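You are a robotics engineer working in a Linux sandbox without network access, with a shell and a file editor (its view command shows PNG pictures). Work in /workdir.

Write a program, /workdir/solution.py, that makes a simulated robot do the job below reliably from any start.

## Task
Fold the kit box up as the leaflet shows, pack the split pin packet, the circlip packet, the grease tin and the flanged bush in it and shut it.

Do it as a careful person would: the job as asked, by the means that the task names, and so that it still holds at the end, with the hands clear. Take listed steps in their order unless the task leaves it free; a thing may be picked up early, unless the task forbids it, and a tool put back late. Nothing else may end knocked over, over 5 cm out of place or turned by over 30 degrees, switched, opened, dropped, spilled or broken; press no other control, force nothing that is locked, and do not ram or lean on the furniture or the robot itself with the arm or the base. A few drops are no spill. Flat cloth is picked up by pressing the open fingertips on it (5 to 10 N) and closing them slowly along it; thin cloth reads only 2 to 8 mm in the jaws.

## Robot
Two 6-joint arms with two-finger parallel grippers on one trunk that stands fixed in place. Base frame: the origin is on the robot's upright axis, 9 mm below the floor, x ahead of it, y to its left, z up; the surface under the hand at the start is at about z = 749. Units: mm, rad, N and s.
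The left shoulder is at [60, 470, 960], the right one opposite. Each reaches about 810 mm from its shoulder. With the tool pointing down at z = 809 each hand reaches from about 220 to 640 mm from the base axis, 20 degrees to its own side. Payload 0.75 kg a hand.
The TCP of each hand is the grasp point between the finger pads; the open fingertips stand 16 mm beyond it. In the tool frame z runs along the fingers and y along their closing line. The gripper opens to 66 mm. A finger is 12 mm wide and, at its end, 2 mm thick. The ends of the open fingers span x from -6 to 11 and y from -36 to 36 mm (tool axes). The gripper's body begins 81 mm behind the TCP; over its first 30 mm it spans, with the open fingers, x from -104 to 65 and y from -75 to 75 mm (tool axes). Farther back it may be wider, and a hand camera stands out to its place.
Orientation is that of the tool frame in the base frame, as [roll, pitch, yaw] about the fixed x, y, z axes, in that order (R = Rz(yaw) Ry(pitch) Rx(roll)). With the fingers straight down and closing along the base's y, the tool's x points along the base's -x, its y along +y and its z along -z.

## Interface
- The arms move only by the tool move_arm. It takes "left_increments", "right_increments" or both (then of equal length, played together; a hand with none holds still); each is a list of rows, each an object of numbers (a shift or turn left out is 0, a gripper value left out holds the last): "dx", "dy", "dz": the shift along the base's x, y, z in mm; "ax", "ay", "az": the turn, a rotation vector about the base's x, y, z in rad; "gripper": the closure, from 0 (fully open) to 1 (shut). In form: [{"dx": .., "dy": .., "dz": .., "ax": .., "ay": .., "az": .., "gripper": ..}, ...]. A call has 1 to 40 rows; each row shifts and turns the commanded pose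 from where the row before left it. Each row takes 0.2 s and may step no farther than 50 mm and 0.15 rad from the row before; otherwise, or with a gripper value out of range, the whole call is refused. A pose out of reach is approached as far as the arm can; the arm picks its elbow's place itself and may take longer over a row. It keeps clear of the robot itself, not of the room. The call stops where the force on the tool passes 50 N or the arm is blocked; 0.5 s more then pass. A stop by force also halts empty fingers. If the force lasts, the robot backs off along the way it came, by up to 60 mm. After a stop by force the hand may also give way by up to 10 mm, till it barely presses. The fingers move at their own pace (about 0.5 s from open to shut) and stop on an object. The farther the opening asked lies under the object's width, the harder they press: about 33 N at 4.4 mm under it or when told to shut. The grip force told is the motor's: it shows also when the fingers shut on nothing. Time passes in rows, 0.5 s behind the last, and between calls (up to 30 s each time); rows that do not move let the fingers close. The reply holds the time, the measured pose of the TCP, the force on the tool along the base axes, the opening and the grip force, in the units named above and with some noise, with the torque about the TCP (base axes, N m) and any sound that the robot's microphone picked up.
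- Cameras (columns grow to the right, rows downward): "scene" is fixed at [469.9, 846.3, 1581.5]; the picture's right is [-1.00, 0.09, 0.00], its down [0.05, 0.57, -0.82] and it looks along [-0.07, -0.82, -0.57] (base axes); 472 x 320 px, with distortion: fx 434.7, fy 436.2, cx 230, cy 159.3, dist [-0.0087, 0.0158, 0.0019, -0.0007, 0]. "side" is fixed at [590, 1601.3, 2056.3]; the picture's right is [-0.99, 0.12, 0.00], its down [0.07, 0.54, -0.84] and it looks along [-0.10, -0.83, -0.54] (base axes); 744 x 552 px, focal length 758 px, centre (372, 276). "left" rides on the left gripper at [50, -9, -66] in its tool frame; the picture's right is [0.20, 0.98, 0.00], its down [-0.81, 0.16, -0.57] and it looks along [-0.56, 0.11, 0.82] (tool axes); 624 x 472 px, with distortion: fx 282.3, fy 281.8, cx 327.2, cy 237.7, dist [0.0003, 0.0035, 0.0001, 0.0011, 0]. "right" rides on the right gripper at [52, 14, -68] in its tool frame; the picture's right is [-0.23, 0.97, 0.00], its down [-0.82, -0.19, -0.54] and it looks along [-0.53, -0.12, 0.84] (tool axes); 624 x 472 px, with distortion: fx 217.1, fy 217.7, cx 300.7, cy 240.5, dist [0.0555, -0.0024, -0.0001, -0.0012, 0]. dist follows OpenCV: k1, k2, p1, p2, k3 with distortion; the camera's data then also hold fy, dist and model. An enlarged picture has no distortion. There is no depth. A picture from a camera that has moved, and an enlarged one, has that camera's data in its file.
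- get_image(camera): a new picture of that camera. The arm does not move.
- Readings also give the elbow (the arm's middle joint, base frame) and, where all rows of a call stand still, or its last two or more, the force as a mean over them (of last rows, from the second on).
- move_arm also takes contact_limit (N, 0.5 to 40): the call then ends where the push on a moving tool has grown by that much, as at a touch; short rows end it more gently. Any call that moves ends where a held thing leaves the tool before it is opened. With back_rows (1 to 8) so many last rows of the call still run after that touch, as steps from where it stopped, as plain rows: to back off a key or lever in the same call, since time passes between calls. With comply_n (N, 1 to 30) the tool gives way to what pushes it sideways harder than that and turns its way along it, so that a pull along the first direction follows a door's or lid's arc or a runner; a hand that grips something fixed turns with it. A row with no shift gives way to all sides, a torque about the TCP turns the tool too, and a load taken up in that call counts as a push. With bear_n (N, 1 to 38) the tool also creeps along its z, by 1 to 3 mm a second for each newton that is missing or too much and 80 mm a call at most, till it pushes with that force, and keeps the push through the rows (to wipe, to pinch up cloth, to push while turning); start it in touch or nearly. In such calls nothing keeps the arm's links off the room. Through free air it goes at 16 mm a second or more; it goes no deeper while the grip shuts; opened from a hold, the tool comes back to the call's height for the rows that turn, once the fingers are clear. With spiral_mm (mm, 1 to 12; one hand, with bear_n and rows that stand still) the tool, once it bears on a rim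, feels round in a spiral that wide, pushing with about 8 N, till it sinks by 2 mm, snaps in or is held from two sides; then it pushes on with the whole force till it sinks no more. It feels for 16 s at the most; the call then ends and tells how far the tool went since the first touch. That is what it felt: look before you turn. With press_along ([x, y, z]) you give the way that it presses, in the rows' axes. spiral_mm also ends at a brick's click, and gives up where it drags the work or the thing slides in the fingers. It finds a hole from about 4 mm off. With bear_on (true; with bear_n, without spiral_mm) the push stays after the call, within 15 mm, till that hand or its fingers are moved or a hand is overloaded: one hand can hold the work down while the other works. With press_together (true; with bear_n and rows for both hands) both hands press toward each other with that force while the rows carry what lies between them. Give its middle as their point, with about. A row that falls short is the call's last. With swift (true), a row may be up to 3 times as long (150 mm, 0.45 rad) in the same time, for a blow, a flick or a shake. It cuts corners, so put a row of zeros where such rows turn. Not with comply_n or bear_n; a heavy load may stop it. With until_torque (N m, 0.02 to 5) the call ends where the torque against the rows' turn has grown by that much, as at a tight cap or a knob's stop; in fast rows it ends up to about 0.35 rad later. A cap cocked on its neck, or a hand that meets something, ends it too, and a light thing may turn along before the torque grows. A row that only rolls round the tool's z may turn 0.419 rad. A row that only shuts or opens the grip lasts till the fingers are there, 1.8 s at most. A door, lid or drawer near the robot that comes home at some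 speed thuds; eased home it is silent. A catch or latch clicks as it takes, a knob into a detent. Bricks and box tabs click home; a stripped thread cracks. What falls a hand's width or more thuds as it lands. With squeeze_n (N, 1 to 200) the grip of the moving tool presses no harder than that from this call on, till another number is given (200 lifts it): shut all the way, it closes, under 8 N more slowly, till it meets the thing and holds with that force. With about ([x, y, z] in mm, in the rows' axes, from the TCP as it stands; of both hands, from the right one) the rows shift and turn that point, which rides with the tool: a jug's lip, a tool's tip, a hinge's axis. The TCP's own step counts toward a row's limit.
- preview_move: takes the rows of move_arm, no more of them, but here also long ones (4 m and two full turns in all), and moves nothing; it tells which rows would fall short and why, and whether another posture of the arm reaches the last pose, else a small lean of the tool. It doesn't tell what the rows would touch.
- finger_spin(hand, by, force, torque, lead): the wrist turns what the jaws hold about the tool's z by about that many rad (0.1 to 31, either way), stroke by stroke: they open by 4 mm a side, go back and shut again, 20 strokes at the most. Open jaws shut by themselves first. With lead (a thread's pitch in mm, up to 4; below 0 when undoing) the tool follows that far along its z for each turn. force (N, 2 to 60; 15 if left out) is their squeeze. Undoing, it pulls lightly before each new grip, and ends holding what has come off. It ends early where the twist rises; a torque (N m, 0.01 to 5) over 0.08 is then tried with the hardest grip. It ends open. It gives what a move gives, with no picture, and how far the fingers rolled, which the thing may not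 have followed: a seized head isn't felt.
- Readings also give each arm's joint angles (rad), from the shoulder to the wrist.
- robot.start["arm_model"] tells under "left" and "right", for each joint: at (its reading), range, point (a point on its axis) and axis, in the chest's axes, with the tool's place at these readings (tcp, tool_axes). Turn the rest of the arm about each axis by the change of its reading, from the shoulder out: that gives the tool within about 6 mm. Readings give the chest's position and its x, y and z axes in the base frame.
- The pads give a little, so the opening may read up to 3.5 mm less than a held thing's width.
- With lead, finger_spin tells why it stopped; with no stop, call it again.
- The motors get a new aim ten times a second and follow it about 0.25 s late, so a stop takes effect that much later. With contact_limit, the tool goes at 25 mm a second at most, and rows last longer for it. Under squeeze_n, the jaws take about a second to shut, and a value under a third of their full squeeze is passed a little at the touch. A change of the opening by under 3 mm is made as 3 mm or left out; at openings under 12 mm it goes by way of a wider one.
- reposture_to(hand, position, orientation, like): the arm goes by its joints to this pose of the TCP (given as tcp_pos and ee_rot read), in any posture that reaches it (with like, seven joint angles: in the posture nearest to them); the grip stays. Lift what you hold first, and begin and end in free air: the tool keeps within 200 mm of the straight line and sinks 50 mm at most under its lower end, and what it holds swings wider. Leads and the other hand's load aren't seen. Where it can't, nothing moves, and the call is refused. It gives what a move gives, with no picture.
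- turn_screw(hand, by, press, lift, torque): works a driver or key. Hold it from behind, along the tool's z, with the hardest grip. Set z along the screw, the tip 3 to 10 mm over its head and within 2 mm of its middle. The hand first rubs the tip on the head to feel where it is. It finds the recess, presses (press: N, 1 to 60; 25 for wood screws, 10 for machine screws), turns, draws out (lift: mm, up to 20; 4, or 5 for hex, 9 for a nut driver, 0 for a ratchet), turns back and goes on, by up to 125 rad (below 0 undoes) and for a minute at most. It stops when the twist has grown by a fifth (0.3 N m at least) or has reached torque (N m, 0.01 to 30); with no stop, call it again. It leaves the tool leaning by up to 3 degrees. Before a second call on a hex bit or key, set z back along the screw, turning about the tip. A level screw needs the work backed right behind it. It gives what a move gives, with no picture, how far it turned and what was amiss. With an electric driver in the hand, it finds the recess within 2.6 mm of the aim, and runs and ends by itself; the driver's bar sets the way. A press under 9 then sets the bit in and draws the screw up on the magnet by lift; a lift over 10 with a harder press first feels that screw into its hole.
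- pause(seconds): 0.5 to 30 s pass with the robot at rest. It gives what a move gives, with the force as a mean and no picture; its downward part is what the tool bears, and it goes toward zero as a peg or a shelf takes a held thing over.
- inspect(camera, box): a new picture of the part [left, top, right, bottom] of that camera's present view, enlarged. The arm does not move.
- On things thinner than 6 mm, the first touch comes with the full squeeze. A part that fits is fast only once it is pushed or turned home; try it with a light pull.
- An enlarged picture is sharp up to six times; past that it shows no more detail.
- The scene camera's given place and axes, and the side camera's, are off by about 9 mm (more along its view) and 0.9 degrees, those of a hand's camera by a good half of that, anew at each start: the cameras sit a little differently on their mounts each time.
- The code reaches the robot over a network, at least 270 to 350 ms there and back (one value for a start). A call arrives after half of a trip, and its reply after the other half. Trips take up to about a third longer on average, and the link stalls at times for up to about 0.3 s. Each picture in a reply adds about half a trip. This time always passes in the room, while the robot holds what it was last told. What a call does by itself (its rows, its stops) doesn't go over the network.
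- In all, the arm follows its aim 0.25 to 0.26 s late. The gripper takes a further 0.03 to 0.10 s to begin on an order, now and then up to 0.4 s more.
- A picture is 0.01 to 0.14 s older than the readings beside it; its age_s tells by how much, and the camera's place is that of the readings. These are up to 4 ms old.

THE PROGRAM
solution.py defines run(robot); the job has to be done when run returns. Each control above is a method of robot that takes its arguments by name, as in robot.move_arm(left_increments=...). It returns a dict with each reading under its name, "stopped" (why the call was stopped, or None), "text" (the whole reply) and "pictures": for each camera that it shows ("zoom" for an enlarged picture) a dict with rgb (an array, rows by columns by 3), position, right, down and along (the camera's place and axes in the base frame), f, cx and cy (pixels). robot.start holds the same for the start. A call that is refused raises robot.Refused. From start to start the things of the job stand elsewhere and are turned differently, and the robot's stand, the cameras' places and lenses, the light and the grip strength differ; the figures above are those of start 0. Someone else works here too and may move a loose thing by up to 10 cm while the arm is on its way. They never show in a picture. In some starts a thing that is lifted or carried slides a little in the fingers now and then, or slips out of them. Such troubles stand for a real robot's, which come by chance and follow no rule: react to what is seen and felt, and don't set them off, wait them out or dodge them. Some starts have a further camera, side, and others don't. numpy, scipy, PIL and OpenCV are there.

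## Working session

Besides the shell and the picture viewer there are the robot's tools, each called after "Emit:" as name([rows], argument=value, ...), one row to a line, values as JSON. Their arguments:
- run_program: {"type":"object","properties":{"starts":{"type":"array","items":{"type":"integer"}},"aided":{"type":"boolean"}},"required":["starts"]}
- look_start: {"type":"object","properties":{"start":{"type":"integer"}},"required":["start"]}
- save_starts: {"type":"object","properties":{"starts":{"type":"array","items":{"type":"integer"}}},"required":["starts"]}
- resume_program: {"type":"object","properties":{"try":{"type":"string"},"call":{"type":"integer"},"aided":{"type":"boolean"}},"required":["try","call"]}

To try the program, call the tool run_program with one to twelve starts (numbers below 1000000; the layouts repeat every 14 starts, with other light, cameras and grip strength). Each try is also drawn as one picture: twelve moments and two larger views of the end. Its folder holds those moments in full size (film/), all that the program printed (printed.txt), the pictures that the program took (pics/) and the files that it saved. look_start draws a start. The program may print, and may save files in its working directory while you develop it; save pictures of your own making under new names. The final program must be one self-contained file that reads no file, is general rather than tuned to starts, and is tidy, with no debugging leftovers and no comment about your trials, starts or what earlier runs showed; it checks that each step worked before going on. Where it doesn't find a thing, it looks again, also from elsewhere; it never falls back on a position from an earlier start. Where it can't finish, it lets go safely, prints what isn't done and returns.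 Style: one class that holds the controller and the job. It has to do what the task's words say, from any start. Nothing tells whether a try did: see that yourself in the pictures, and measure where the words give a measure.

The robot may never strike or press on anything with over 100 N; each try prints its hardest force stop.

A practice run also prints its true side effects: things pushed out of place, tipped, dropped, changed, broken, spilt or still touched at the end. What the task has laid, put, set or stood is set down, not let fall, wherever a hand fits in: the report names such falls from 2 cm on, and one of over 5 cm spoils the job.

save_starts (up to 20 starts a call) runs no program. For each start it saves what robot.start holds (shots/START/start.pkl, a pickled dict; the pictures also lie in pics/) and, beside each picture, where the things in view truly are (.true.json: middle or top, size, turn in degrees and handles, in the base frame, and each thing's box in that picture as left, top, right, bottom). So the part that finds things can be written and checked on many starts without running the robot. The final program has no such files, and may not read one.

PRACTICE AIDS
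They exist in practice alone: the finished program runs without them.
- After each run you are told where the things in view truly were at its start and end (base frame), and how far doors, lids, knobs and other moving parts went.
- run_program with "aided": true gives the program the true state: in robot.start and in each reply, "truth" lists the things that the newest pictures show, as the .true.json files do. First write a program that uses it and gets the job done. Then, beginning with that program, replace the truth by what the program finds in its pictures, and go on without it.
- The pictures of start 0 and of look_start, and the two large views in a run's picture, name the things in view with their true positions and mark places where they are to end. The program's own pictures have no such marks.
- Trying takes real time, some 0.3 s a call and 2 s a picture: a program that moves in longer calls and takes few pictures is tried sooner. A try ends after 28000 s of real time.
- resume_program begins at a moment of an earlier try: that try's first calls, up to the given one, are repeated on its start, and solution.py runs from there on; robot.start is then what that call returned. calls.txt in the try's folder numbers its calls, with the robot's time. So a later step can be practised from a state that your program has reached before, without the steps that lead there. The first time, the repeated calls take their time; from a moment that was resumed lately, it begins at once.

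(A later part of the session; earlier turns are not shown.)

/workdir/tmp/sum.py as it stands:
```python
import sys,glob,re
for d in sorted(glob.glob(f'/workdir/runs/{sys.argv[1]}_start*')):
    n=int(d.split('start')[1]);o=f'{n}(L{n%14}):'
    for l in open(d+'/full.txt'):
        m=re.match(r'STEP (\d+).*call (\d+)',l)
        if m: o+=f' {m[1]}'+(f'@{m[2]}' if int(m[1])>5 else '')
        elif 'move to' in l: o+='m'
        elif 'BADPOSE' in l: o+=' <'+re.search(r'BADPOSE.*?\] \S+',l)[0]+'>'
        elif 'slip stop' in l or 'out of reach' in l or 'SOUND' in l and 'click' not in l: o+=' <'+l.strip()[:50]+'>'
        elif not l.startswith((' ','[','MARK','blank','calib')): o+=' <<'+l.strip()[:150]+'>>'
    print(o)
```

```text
start 163: the program ran to its end; ended at 1936 s after 941 calls; force stops 0; side effects: none; picture: runs/081_start163/film.png
truly, at the start (base frame, mm): kit box middle [357.0, -153.0, 744.0], turned -129.0 degrees; split pin packet middle [605.0, 50.0, 756.0], turned 35.0 degrees; kit box inside top [358.0, -154.0, 746.0], turned -129.0 degrees; circlip packet middle [527.0, -5.0, 756.0], turned -157.0 degrees; grease tin middle [524.0, 129.0, 755.0], turned -94.0 degrees; flanged bush middle [470.0, 72.0, 756.0], turned -56.0 degrees; kit box left front ear middle [360.0, 7.0, 744.0], turned to -0.0 degrees (shut 90.0, open 0.0); service kit tray middle [531.0, 73.0, 749.0], turned -140.0 degrees; kit box left side middle [436.0, -55.0, 744.0], turned to 0.0 degrees (shut 90.0, open 0.0); kit box front wall middle [282.0, -92.0, 744.0], turned to -0.0 degrees (shut 90.0, open 0.0); kit box wall top middle [260.0, -75.0, 744.0], turned to -0.0 degrees (shut 90.0, open 0.0); kit box right side middle [277.0, -251.0, 744.0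], turned to 0.0 degrees (shut 90.0, open 0.0); kit box right front ear middle [202.0, -189.0, 744.0], turned to -0.0 degrees (shut 90.0, open 0.0); kit box inner wall middle [239.0, -57.0, 744.0], turned to -0.0 degrees (shut 90.0, open 0.0); kit box back wall middle [432.0, -213.0, 744.0], turned to -0.0 degrees (shut 90.0, open 0.0); kit box right back ear middle [352.0, -311.0, 744.0], turned to 0.0 degrees (shut 90.0, open 0.0)
truly, at the end (base frame, mm): kit box middle [325.0, -134.0, 744.0], turned -150.0 degrees; split pin packet middle [382.0, -126.0, 755.0], turned -51.0 degrees; kit box inside top [326.0, -135.0, 746.0], turned -150.0 degrees; circlip packet middle [286.0, -172.0, 755.0], turned -55.0 degrees; grease tin middle [311.0, -113.0, 755.0], turned -103.0 degrees; flanged bush middle [342.0, -165.0, 755.0], turned -167.0 degrees; kit box right back ear middle [296.0, -231.0, 769.0], turned to 89.4 degrees (shut 90.0, open 0.0); kit box back wall middle [362.0, -197.0, 769.0], turned to 87.5 degrees (shut 90.0, open 0.0); kit box lid middle [329.0, -140.0, 793.0], turned to 92.8 degrees (shut 90.0, open 0.0); kit box leaflet middle [511.0, -610.0, 875.0], turned -145.0 degrees; kit box right lid wing middle [246.0, -186.0, 775.0], turned to 96.3 degrees (shut 90.0, open 0.0); kit box right side middle [238.0, -185.0, 769.0], turned to 89.3 degrees (shut 90.0, open 0.0); kit box left back ear middle [424.0, -155.0, 769.0], turned to 89.4 degrees (shut 90.0, open 0.0); kit box wall top middle [291.0, -75.0, 793.0], turned to 87.7 degrees (shut 90.0, open 0.0); kit box left lid wing middle [409.0, -90.0, 775.0], turned to 98.1 degrees (shut 90.0, open 0.0); kit box right front ear middle [228.0, -112.0, 769.0], turned to 89.6 degrees (shut 90.0,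 open 0.0)
truly, parts that move: kit box left front ear turns from 90 (shut) to 0 (open) degrees: -0 at the start, -3.5 to 134.4 on the way, 89.6 at the end; kit box left side turns from 90 (shut) to 0 (open) degrees: 0 at the start, 0 to 137 on the way, 89.3 at the end; kit box front wall turns from 90 (shut) to 0 (open) degrees: -0 at the start, -2.2 to 90.6 on the way, 89.4 at the end; kit box wall top turns from 90 (shut) to 0 (open) degrees: -0 at the start, -0.1 to 97.1 on the way, 87.7 at the end; kit box right side turns from 90 (shut) to 0 (open) degrees: 0 at the start, 0 to 136.4 on the way, 89.3 at the end; kit box right front ear turns from 90 (shut) to 0 (open) degrees: -0 at the start, -2.7 to 137.8 on the way, 89.6 at the end; kit box inner wall turns from 90 (shut) to 0 (open) degrees: -0 at the start, -0 to 118.1 on the way, 91.5 at the end; kit box back wall turns from 90 (shut) to 0 (open) degrees: -0 at the start, -0.5 to 90.5 on the way, 87.5 at the end
pack part 3 of 4: the part is not in the fingers
pack part 3 of 4: the part is not in the fingers
pack part 3 of 4: the part is not in the fingers
DONE {'Rbe': 89, 'back': 88, 'lid': 93, 'Rw': 96, 'Rs': 89, 'Lbe': 89, 'top': 88, 'Lw': 98, 'Rfe': 90}

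start 164: the program ran to its end; ended at 1474 s after 669 calls; force stops 0; side effects: none; picture: runs/081_start164/film.png
truly, at the start (base frame, mm): kit box middle [373.0, -288.0, 734.0], turned -97.0 degrees; split pin packet middle [459.0, 75.0, 745.0], turned -105.0 degrees; kit box inside top [374.0, -288.0, 735.0], turned -97.0 degrees; circlip packet middle [419.0, -6.0, 746.0], turned 93.0 degrees; grease tin middle [335.0, 111.0, 745.0], turned 121.0 degrees; flanged bush middle [297.0, 26.0, 746.0], turned 98.0 degrees; kit box back wall middle [468.0, -299.0, 734.0], turned to -0.0 degrees (shut 90.0, open 0.0); service kit tray middle [373.0, 54.0, 739.0], turned -100.0 degrees; kit box right back ear middle [452.0, -424.0, 734.0], turned to 0.0 degrees (shut 90.0, open 0.0); kit box right side middle [357.0, -413.0, 734.0], turned to 0.0 degrees (shut 90.0, open 0.0); kit box lid middle [558.0, -310.0, 734.0], turned to 0.0 degrees (shut 90.0, open 0.0); kit box front wall middle [277.0, -276.0, 734.0], turned to -0.0 degrees (shut 90.0, open 0.0); kit box left back ear middle [483.0, -174.0, 734.0], turned to 0.0 degrees (shut 90.0, open 0.0); kit box left side middle [388.0, -162.0, 734.0], turned to 0.0 degrees (shut 90.0, open 0.0); kit box right lid wing middle [548.0, -425.0, 734.0], turned to 0.0 degrees (shut 90.0, open 0.0); kit box wall top middle [249.0, -273.0, 734.0], turned to -0.0 degrees (shut 90.0, open 0.0)
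truly, at the end (base frame, mm): kit box middle [335.0, -189.0, 734.0], turned -138.0 degrees; split pin packet middle [372.0, -155.0, 745.0], turned 137.0 degrees; kit box inside top [336.0, -190.0, 735.0], turned -138.0 degrees; circlip packet middle [296.0, -229.0, 745.0], turned -55.0 degrees; grease tin middle [356.0, -212.0, 744.0], turned -9.0 degrees; flanged bush middle [319.0, -175.0, 745.0], turned 138.0 degrees; kit box right back ear middle [325.0, -289.0, 759.0], turned to 89.4 degrees (shut 90.0, open 0.0); kit box right lid wing middle [267.0, -255.0, 765.0], turned to 97.0 degrees (shut 90.0, open 0.0); kit box back wall middle [383.0, -243.0, 759.0], turned to 87.4 degrees (shut 90.0, open 0.0); kit box lid middle [339.0, -194.0, 783.0], turned to 92.2 degrees (shut 90.0, open 0.0); kit box right side middle [259.0, -256.0, 759.0], turned to 89.2 degrees (shut 90.0, open 0.0); kit box left back ear middle [436.0, -190.0, 759.0], turned to 89.4 degrees (shut 90.0, open 0.0); kit box wall top middle [289.0, -137.0, 783.0], turned to 86.7 degrees (shut 90.0, open 0.0); kit box right front ear middle [235.0, -186.0, 759.0], turned to 89.6 degrees (shut 90.0, open 0.0); kit box lid flap middle [295.0, -144.0, 764.0], turned to 87.3 degrees (shut 90.0, open 0.0); kit box inner wall middle [292.0, -140.0, 759.0], turned to 92.4 degrees (shut 90.0, open 0.0)
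truly, parts that move: kit box back wall turns from 90 (shut) to 0 (open) degrees: -0 at the start, -1 to 90.5 on the way, 87.4 at the end; kit box right back ear turns from 90 (shut) to 0 (open) degrees: 0 at the start, -2.4 to 137 on the way, 89.4 at the end; kit box right side turns from 90 (shut) to 0 (open) degrees: 0 at the start, 0 to 136.2 on the way, 89.2 at the end; kit box lid turns from 90 (shut) to 0 (open) degrees: 0 at the start, -0.3 to 92.2 on the way, 92.2 at the end; kit box front wall turns from 90 (shut) to 0 (open) degrees: -0 at the start, -1.3 to 92.8 on the way, 89.4 at the end; kit box left back ear turns from 90 (shut) to 0 (open) degrees: 0 at the start, -3.5 to 137.2 on the way, 89.4 at the end; kit box left side turns from 90 (shut) to 0 (open) degrees: 0 at the start, 0 to 136.9 on the way, 89.2 at the end; kit box right lid wing turns from 90 (shut) to 0 (open) degrees: 0 at the start, 0 to 172 on the way, 97 at the end
no fit scene
DONE {'Rbe': 89, 'Rw': 97, 'back': 87, 'lid': 92, 'Rs': 89, 'Lbe': 89, 'top': 87, 'Rfe': 90, 'flap': 87, 'inner': 92}

start 165: the program ran to its end; ended at 1884 s after 843 calls; force stops 1, the hardest at 54 N; side effects: none; picture: runs/081_start165/film.png
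truly, at the start (base frame, mm): kit box middle [343.0, -208.0, 732.0], turned -101.0 degrees; split pin packet middle [404.0, 72.0, 742.0], turned 59.0 degrees; kit box inside top [345.0, -208.0, 733.0], turned -101.0 degrees; circlip packet middle [377.0, -19.0, 744.0], turned -24.0 degrees; grease tin middle [310.0, 96.0, 743.0], turned 131.0 degrees; flanged bush middle [276.0, 2.0, 743.0], turned 149.0 degrees; service kit tray middle [333.0, 54.0, 737.0], turned -103.0 degrees; kit box left side middle [366.0, -84.0, 732.0], turned to 0.0 degrees (shut 90.0, open 0.0); kit box back wall middle [438.0, -226.0, 732.0], turned to -0.0 degrees (shut 90.0, open 0.0); kit box front wall middle [248.0, -190.0, 732.0], turned to -0.0 degrees (shut 90.0, open 0.0); kit box left front ear middle [271.0, -66.0, 732.0], turned to -0.0 degrees (shut 90.0, open 0.0); kit box left back ear middle [460.0, -102.0, 732.0], turned to 0.0 degrees (shut 90.0, open 0.0); kit box right side middle [320.0, -332.0, 732.0], turned to 0.0 degrees (shut 90.0, open 0.0); kit box wall top middle [221.0, -185.0, 732.0], turned to -0.0 degrees (shut 90.0, open 0.0); kit box right back ear middle [414.0, -350.0, 732.0], turned to 0.0 degrees (shut 90.0, open 0.0); kit box right front ear middle [224.0, -314.0, 732.0], turned to -0.0 degrees (shut 90.0, open 0.0)
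truly, at the end (base frame, mm): kit box middle [299.0, -189.0, 732.0], turned -155.0 degrees; split pin packet middle [346.0, -174.0, 741.0], turned -59.0 degrees; kit box inside top [299.0, -190.0, 733.0], turned -155.0 degrees; circlip packet middle [258.0, -236.0, 743.0], turned 118.0 degrees; grease tin middle [318.0, -213.0, 743.0], turned 52.0 degrees; kit box back wall middle [330.0, -255.0, 756.0], turned to 87.5 degrees (shut 90.0, open 0.0); kit box right back ear middle [261.0, -283.0, 756.0], turned to 89.4 degrees (shut 90.0, open 0.0); kit box lid middle [302.0, -195.0, 779.0], turned to 93.9 degrees (shut 90.0, open 0.0); kit box left back ear middle [395.0, -219.0, 756.0], turned to 89.4 degrees (shut 90.0, open 0.0); kit box right lid wing middle [215.0, -234.0, 761.0], turned to 97.5 degrees (shut 90.0, open 0.0); kit box right side middle [207.0, -233.0, 756.0], turned to 89.5 degrees (shut 90.0, open 0.0); kit box left lid wing middle [385.0, -153.0, 761.0], turned to 99.5 degrees (shut 90.0, open 0.0); kit box left side middle [391.0, -145.0, 756.0], turned to 89.5 degrees (shut 90.0, open 0.0); kit box wall top middle [269.0, -127.0, 781.0], turned to 90.0 degrees (shut 90.0, open 0.0); kit box lid flap middle [273.0, -135.0, 757.0], turned to 85.8 degrees (shut 90.0, open 0.0); kit box inner wall middle [271.0, -130.0, 757.0], turned to 89.1 degrees (shut 90.0, open 0.0)
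truly, parts that move: kit box left side turns from 90 (shut) to 0 (open) degrees: 0 at the start, 0 to 136.2 on the way, 89.5 at the end; kit box back wall turns from 90 (shut) to 0 (open) degrees: -0 at the start, -0.7 to 90.5 on the way, 87.5 at the end; kit box front wall turns from 90 (shut) to 0 (open) degrees: -0 at the start, -0.6 to 90.5 on the way, 89.4 at the end; kit box left front ear turns from 90 (shut) to 0 (open) degrees: -0 at the start, -2.4 to 137.4 on the way, 89.6 at the end; kit box left back ear turns from 90 (shut) to 0 (open) degrees: 0 at the start, -2.5 to 137.9 on the way, 89.4 at the end; kit box right side turns from 90 (shut) to 0 (open) degrees: 0 at the start, 0 to 136.4 on the way, 89.5 at the end; kit box wall top turns from 90 (shut) to 0 (open) degrees: -0 at the start, -0.2 to 96.6 on the way, 90 at the end; kit box right back ear turns from 90 (shut) to 0 (open) degrees: 0 at the start, -2.7 to 137.4 on the way, 89.4 at the end
lock the front wall: a move was stopped in row 8 (right hand): the force on the tool passed its limit at 54 N
pack part 4 of 4: the part is not in the fingers
DONE {'back': 88, 'Rbe': 89, 'lid': 94, 'Lbe': 89, 'Rw': 98, 'Rs': 90, 'Lw': 100, 'Ls': 90, 'top': 90, 'flap': 86}

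start 167: the program ran to its end; ended at 2285 s after 1006 calls; force stops 1, the hardest at 54 N; side effects: none; picture: runs/081_start167/film.png
truly, at the start (base frame, mm): kit box middle [362.0, -285.0, 732.0], turned -101.0 degrees; split pin packet middle [444.0, 26.0, 744.0], turned -66.0 degrees; kit box inside top [364.0, -285.0, 733.0], turned -101.0 degrees; circlip packet middle [462.0, -73.0, 743.0], turned 149.0 degrees; grease tin middle [371.0, 33.0, 743.0], turned -152.0 degrees; flanged bush middle [349.0, -57.0, 743.0], turned -143.0 degrees; service kit tray middle [405.0, -4.0, 737.0], turned -95.0 degrees; kit box left front ear middle [292.0, -142.0, 732.0], turned to -0.0 degrees (shut 90.0, open 0.0); kit box left side middle [387.0, -161.0, 732.0], turned to 0.0 degrees (shut 90.0, open 0.0); kit box back wall middle [457.0, -304.0, 732.0], turned to -0.0 degrees (shut 90.0, open 0.0); kit box right back ear middle [431.0, -427.0, 732.0], turned to 0.0 degrees (shut 90.0, open 0.0); kit box right side middle [337.0, -408.0, 732.0], turned to 0.0 degrees (shut 90.0, open 0.0); kit box lid middle [546.0, -322.0, 732.0], turned to 0.0 degrees (shut 90.0, open 0.0); kit box front wall middle [268.0, -265.0, 732.0], turned to -0.0 degrees (shut 90.0, open 0.0); kit box left back ear middle [481.0, -180.0, 732.0], turned to 0.0 degrees (shut 90.0, open 0.0); kit box right lid wing middle [526.0, -436.0, 732.0], turned to 0.0 degrees (shut 90.0, open 0.0)
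truly, at the end (base frame, mm): kit box middle [386.0, -267.0, 732.0], turned -117.0 degrees; split pin packet middle [444.0, 26.0, 744.0], turned -66.0 degrees; kit box inside top [387.0, -268.0, 733.0], turned -117.0 degrees; circlip packet middle [462.0, -73.0, 743.0], turned 149.0 degrees; grease tin middle [371.0, 33.0, 743.0], turned -152.0 degrees; flanged bush middle [349.0, -57.0, 743.0], turned -143.0 degrees; kit box right back ear middle [415.0, -372.0, 760.0], turned to 77.8 degrees (shut 90.0, open 0.0); kit box right side middle [337.0, -361.0, 756.0], turned to 80.7 degrees (shut 90.0, open 0.0); kit box left back ear middle [487.0, -231.0, 760.0], turned to 79.6 degrees (shut 90.0, open 0.0); kit box inner wall middle [296.0, -221.0, 775.0], turned to 63.6 degrees (shut 90.0, open 0.0); kit box right front ear middle [277.0, -301.0, 760.0], turned to 64.8 degrees (shut 90.0, open 0.0); kit box back wall middle [471.0, -312.0, 732.0], turned to 0.0 degrees (shut 90.0, open 0.0); kit box left side middle [434.0, -174.0, 756.0], turned to 81.0 degrees (shut 90.0, open 0.0); kit box left front ear middle [355.0, -165.0, 760.0], turned to 78.7 degrees (shut 90.0, open 0.0); kit box wall top middle [281.0, -214.0, 755.0], turned to 49.1 degrees (shut 90.0, open 0.0); kit box front wall middle [302.0, -224.0, 742.0], turned to 24.1 degrees (shut 90.0, open 0.0)
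truly, parts that move: kit box left front ear turns from 90 (shut) to 0 (open) degrees: -0 at the start, -2.3 to 135.8 on the way, 78.7 at the end; kit box left side turns from 90 (shut) to 0 (open) degrees: 0 at the start, 0 to 136.2 on the way, 81 at the end; kit box back wall turns from 90 (shut) to 0 (open) degrees: -0 at the start, -2.4 to 1 on the way, 0 at the end; kit box right back ear turns from 90 (shut) to 0 (open) degrees: 0 at the start, -3.4 to 136.6 on the way, 77.8 at the end; kit box right side turns from 90 (shut) to 0 (open) degrees: 0 at the start, 0 to 137 on the way, 80.7 at the end; kit box lid turns from 90 (shut) to 0 (open) degrees: 0 at the start, -0.1 to 0.3 on the way, -0 at the end; kit box front wall turns from 90 (shut) to 0 (open) degrees: -0 at the start, -0.3 to 90.5 on the way, 24.1 at the end; kit box left back ear turns from 90 (shut) to 0 (open) degrees: 0 at the start, -2.4 to 138.5 on the way, 79.6 at the end
lock the front wall: the right hand has no hold
lock the front wall: the front wall is not up
lock the front wall: the left hand cannot reach
FAILED lock the front wall
```

```bash
cd /workdir; python tmp/sum.py 081
```

```text
154(L0): 0mm 1 2m 3 4 5m 6@279 7@309 <slip stop 13> 9@368m 10@418 11@473 12@508 13@528 14@557 15@581 <<DONE {'Rbe': 89, 'back': 87, 'Rw': 93, 'Rs': 89, 'lid': 92, 'Lbe': 89, 'top': 84, 'flap': 87, 'Lw': 97}>>
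156(L2): 0mmm 1 2 3 4m 5m 6@311 7@344 9@404 10@448m 10@483 11@532 12@566 <slip stop 3> 13@594m 14@631 15@654 <<DONE {'Rbe': 89, 'back': 87, 'Rw': 93, 'lid': 93, 'Rs': 89, 'Lbe': 89, 'top': 90, 'Lw': 98}>>
157(L3): 0mmm 1 2 3m 4 5m 6@305 7@332 <slip stop 12> 9@389 10@436m 11@501 12@534 <slip stop 3> 13@562 14@583 15@609 <<DONE {'Rbe': 89, 'back': 88, 'Rw': 96, 'lid': 93, 'Rs': 89, 'Lbe': 89, 'top': 85, 'Lw': 97, 'Rfe': 90}>>
158(L4): 0mm 1 1 2 3 4 5m 6@299 7@331 <slip stop 12> 9@391 10@439m 11@508 12@539 13@565 14@593 15@614 <<DONE {'Rbe': 89, 'back': 87, 'lid': 92, 'Rw': 94, 'Rs': 89, 'Lbe': 89, 'Lw': 98, 'top': 87, 'Rfe': 90}>>
160(L6): 0mm 1 2m 3 4 5m 6@285 7@318 9@385m 9@414 10@457 10@484 10@502 11@547 12@576 13@593 14@616 15@636m <slip stop 1> <<DONE {'Rbe': 89, 'lid': 93, 'Rw': 94, 'back': 88, 'Rs': 89, 'top': 88, 'Lbe': 89, 'Rfe': 90, 'flap': 86, 'inner': 91}>>
161(L7): 0 1m 2m 3 4 5m 6@234m 7@273m <<lock the front wall: a move was stopped in row 14 (right hand): the force on the tool passed its limit at 51 N>> 7@335 <slip stop 5> <<lock the front wall: the tabs did not click>> 7@413 8@483m 9@535 9@550 9@567 9@583 9@597 9@613 <<FAILED fold the left wing>>
163(L9): 0mmm 1 2 3 4 5m 6@303 7@336 9@391 10@438m 11@503 12@532 13@560 <<pack part 3 of 4: the part did not go into the box>> 13@615m <slip stop 5> <<pack part 3 of 4: the part is not in the fingers>> 13@682 <slip stop 5> <<pack part 3 of 4: the part is not in the fingers>> 13@739 <slip stop 4> <<pack part 3 of 4: the part is not in the fingers>> 13@794 14@828 15@857 <<DONE {'Rbe': 89, 'back': 88, 'lid': 93, 'Rw': 96, 'Rs': 89, 'Lbe': 89, 'top': 88, 'Lw': 98, 'Rfe': 90}>>
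164(L10): <<no fit scene>> 0 1 2m 3 4 <BADPOSE [0.4 5.4] 0.2> 5m 6@222 7@255m 8@335 9@381 10@426m 11@491 12@524 13@542m 14@573 15@594 <<DONE {'Rbe': 89, 'Rw': 97, 'back': 87, 'lid': 92, 'Rs': 89, 'Lbe': 89, 'top': 87, 'Rfe': 90, 'flap': 87, 'inner': 92}>>
165(L11): 0 1m 2m 3 4m 5m 6@264m 7@311m <<lock the front wall: a move was stopped in row 8 (right hand): the force on the tool passed its limit at 54 N>> 7@380m <slip stop 1> 8@447m 9@506 10@553 11@611 12@644 13@663 14@683m <<pack part 4 of 4: the part is not in the fingers>> 14@731 15@767 <<DONE {'back': 88, 'Rbe': 89, 'lid': 94, 'Lbe': 89, 'Rw': 98, 'Rs': 90, 'Lw': 100, 'Ls': 90, 'top': 90, 'flap': 86}>>
167(L13): 0 1 2m 3m 4 5m 6@253 <<crease the front wall: the edge did not come up>> 6@294 <<crease the front wall: the edge did not come up>> 6@334m 6@371 6@403m 7@448m <<lock the front wall: a move was stopped in row 8 (right hand): the force on the tool passed its limit at 54 N>> 7@517m <slip stop 6> <<lock the front wall: the left hand has no room {'thing': 68, 'limits': 168, 'wrist': 4}>> 7@591m <BADPOSE [44.4 29.1] 19.4> <<lock the front wall: the left hand has no room {'thing': 47, 'limits': 172, 'platform': 17, 'wrist': 4}>> <BADPOSE [ 20.4 -28.9] 1.1> <BADPOSE [ 14.4 -13. ] 5.3> 1 <BADPOSE [ 5. -7.7] 2.6> 3 7@720m <slip stop 1> <<lock the front wall: the right hand has no hold>> 4m 4m 7@877m <<lock the front wall: the front wall is not up>> 7@960 <<lock the front wall: the left hand cannot reach>> <<FAILED lock the front wall>>
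```

```bash
cd /workdir; ls; wc -l dev/*.py; cat solution.py
```

```text
dev
pics
runs
shots
solution.py
start0
tmp
v.sh
   660 dev/core.py
   132 dev/dbg.py
    67 dev/flat.py
  1069 dev/job.py
    57 dev/kin.py
   195 dev/see.py
  2180 total
import sys;sys.path[:0]=['/workdir/dev']
from dbg import *
@guarded
def run(robot):
    s=X(Spy(robot)); s.survey(); s.anchor(); s.go()
```

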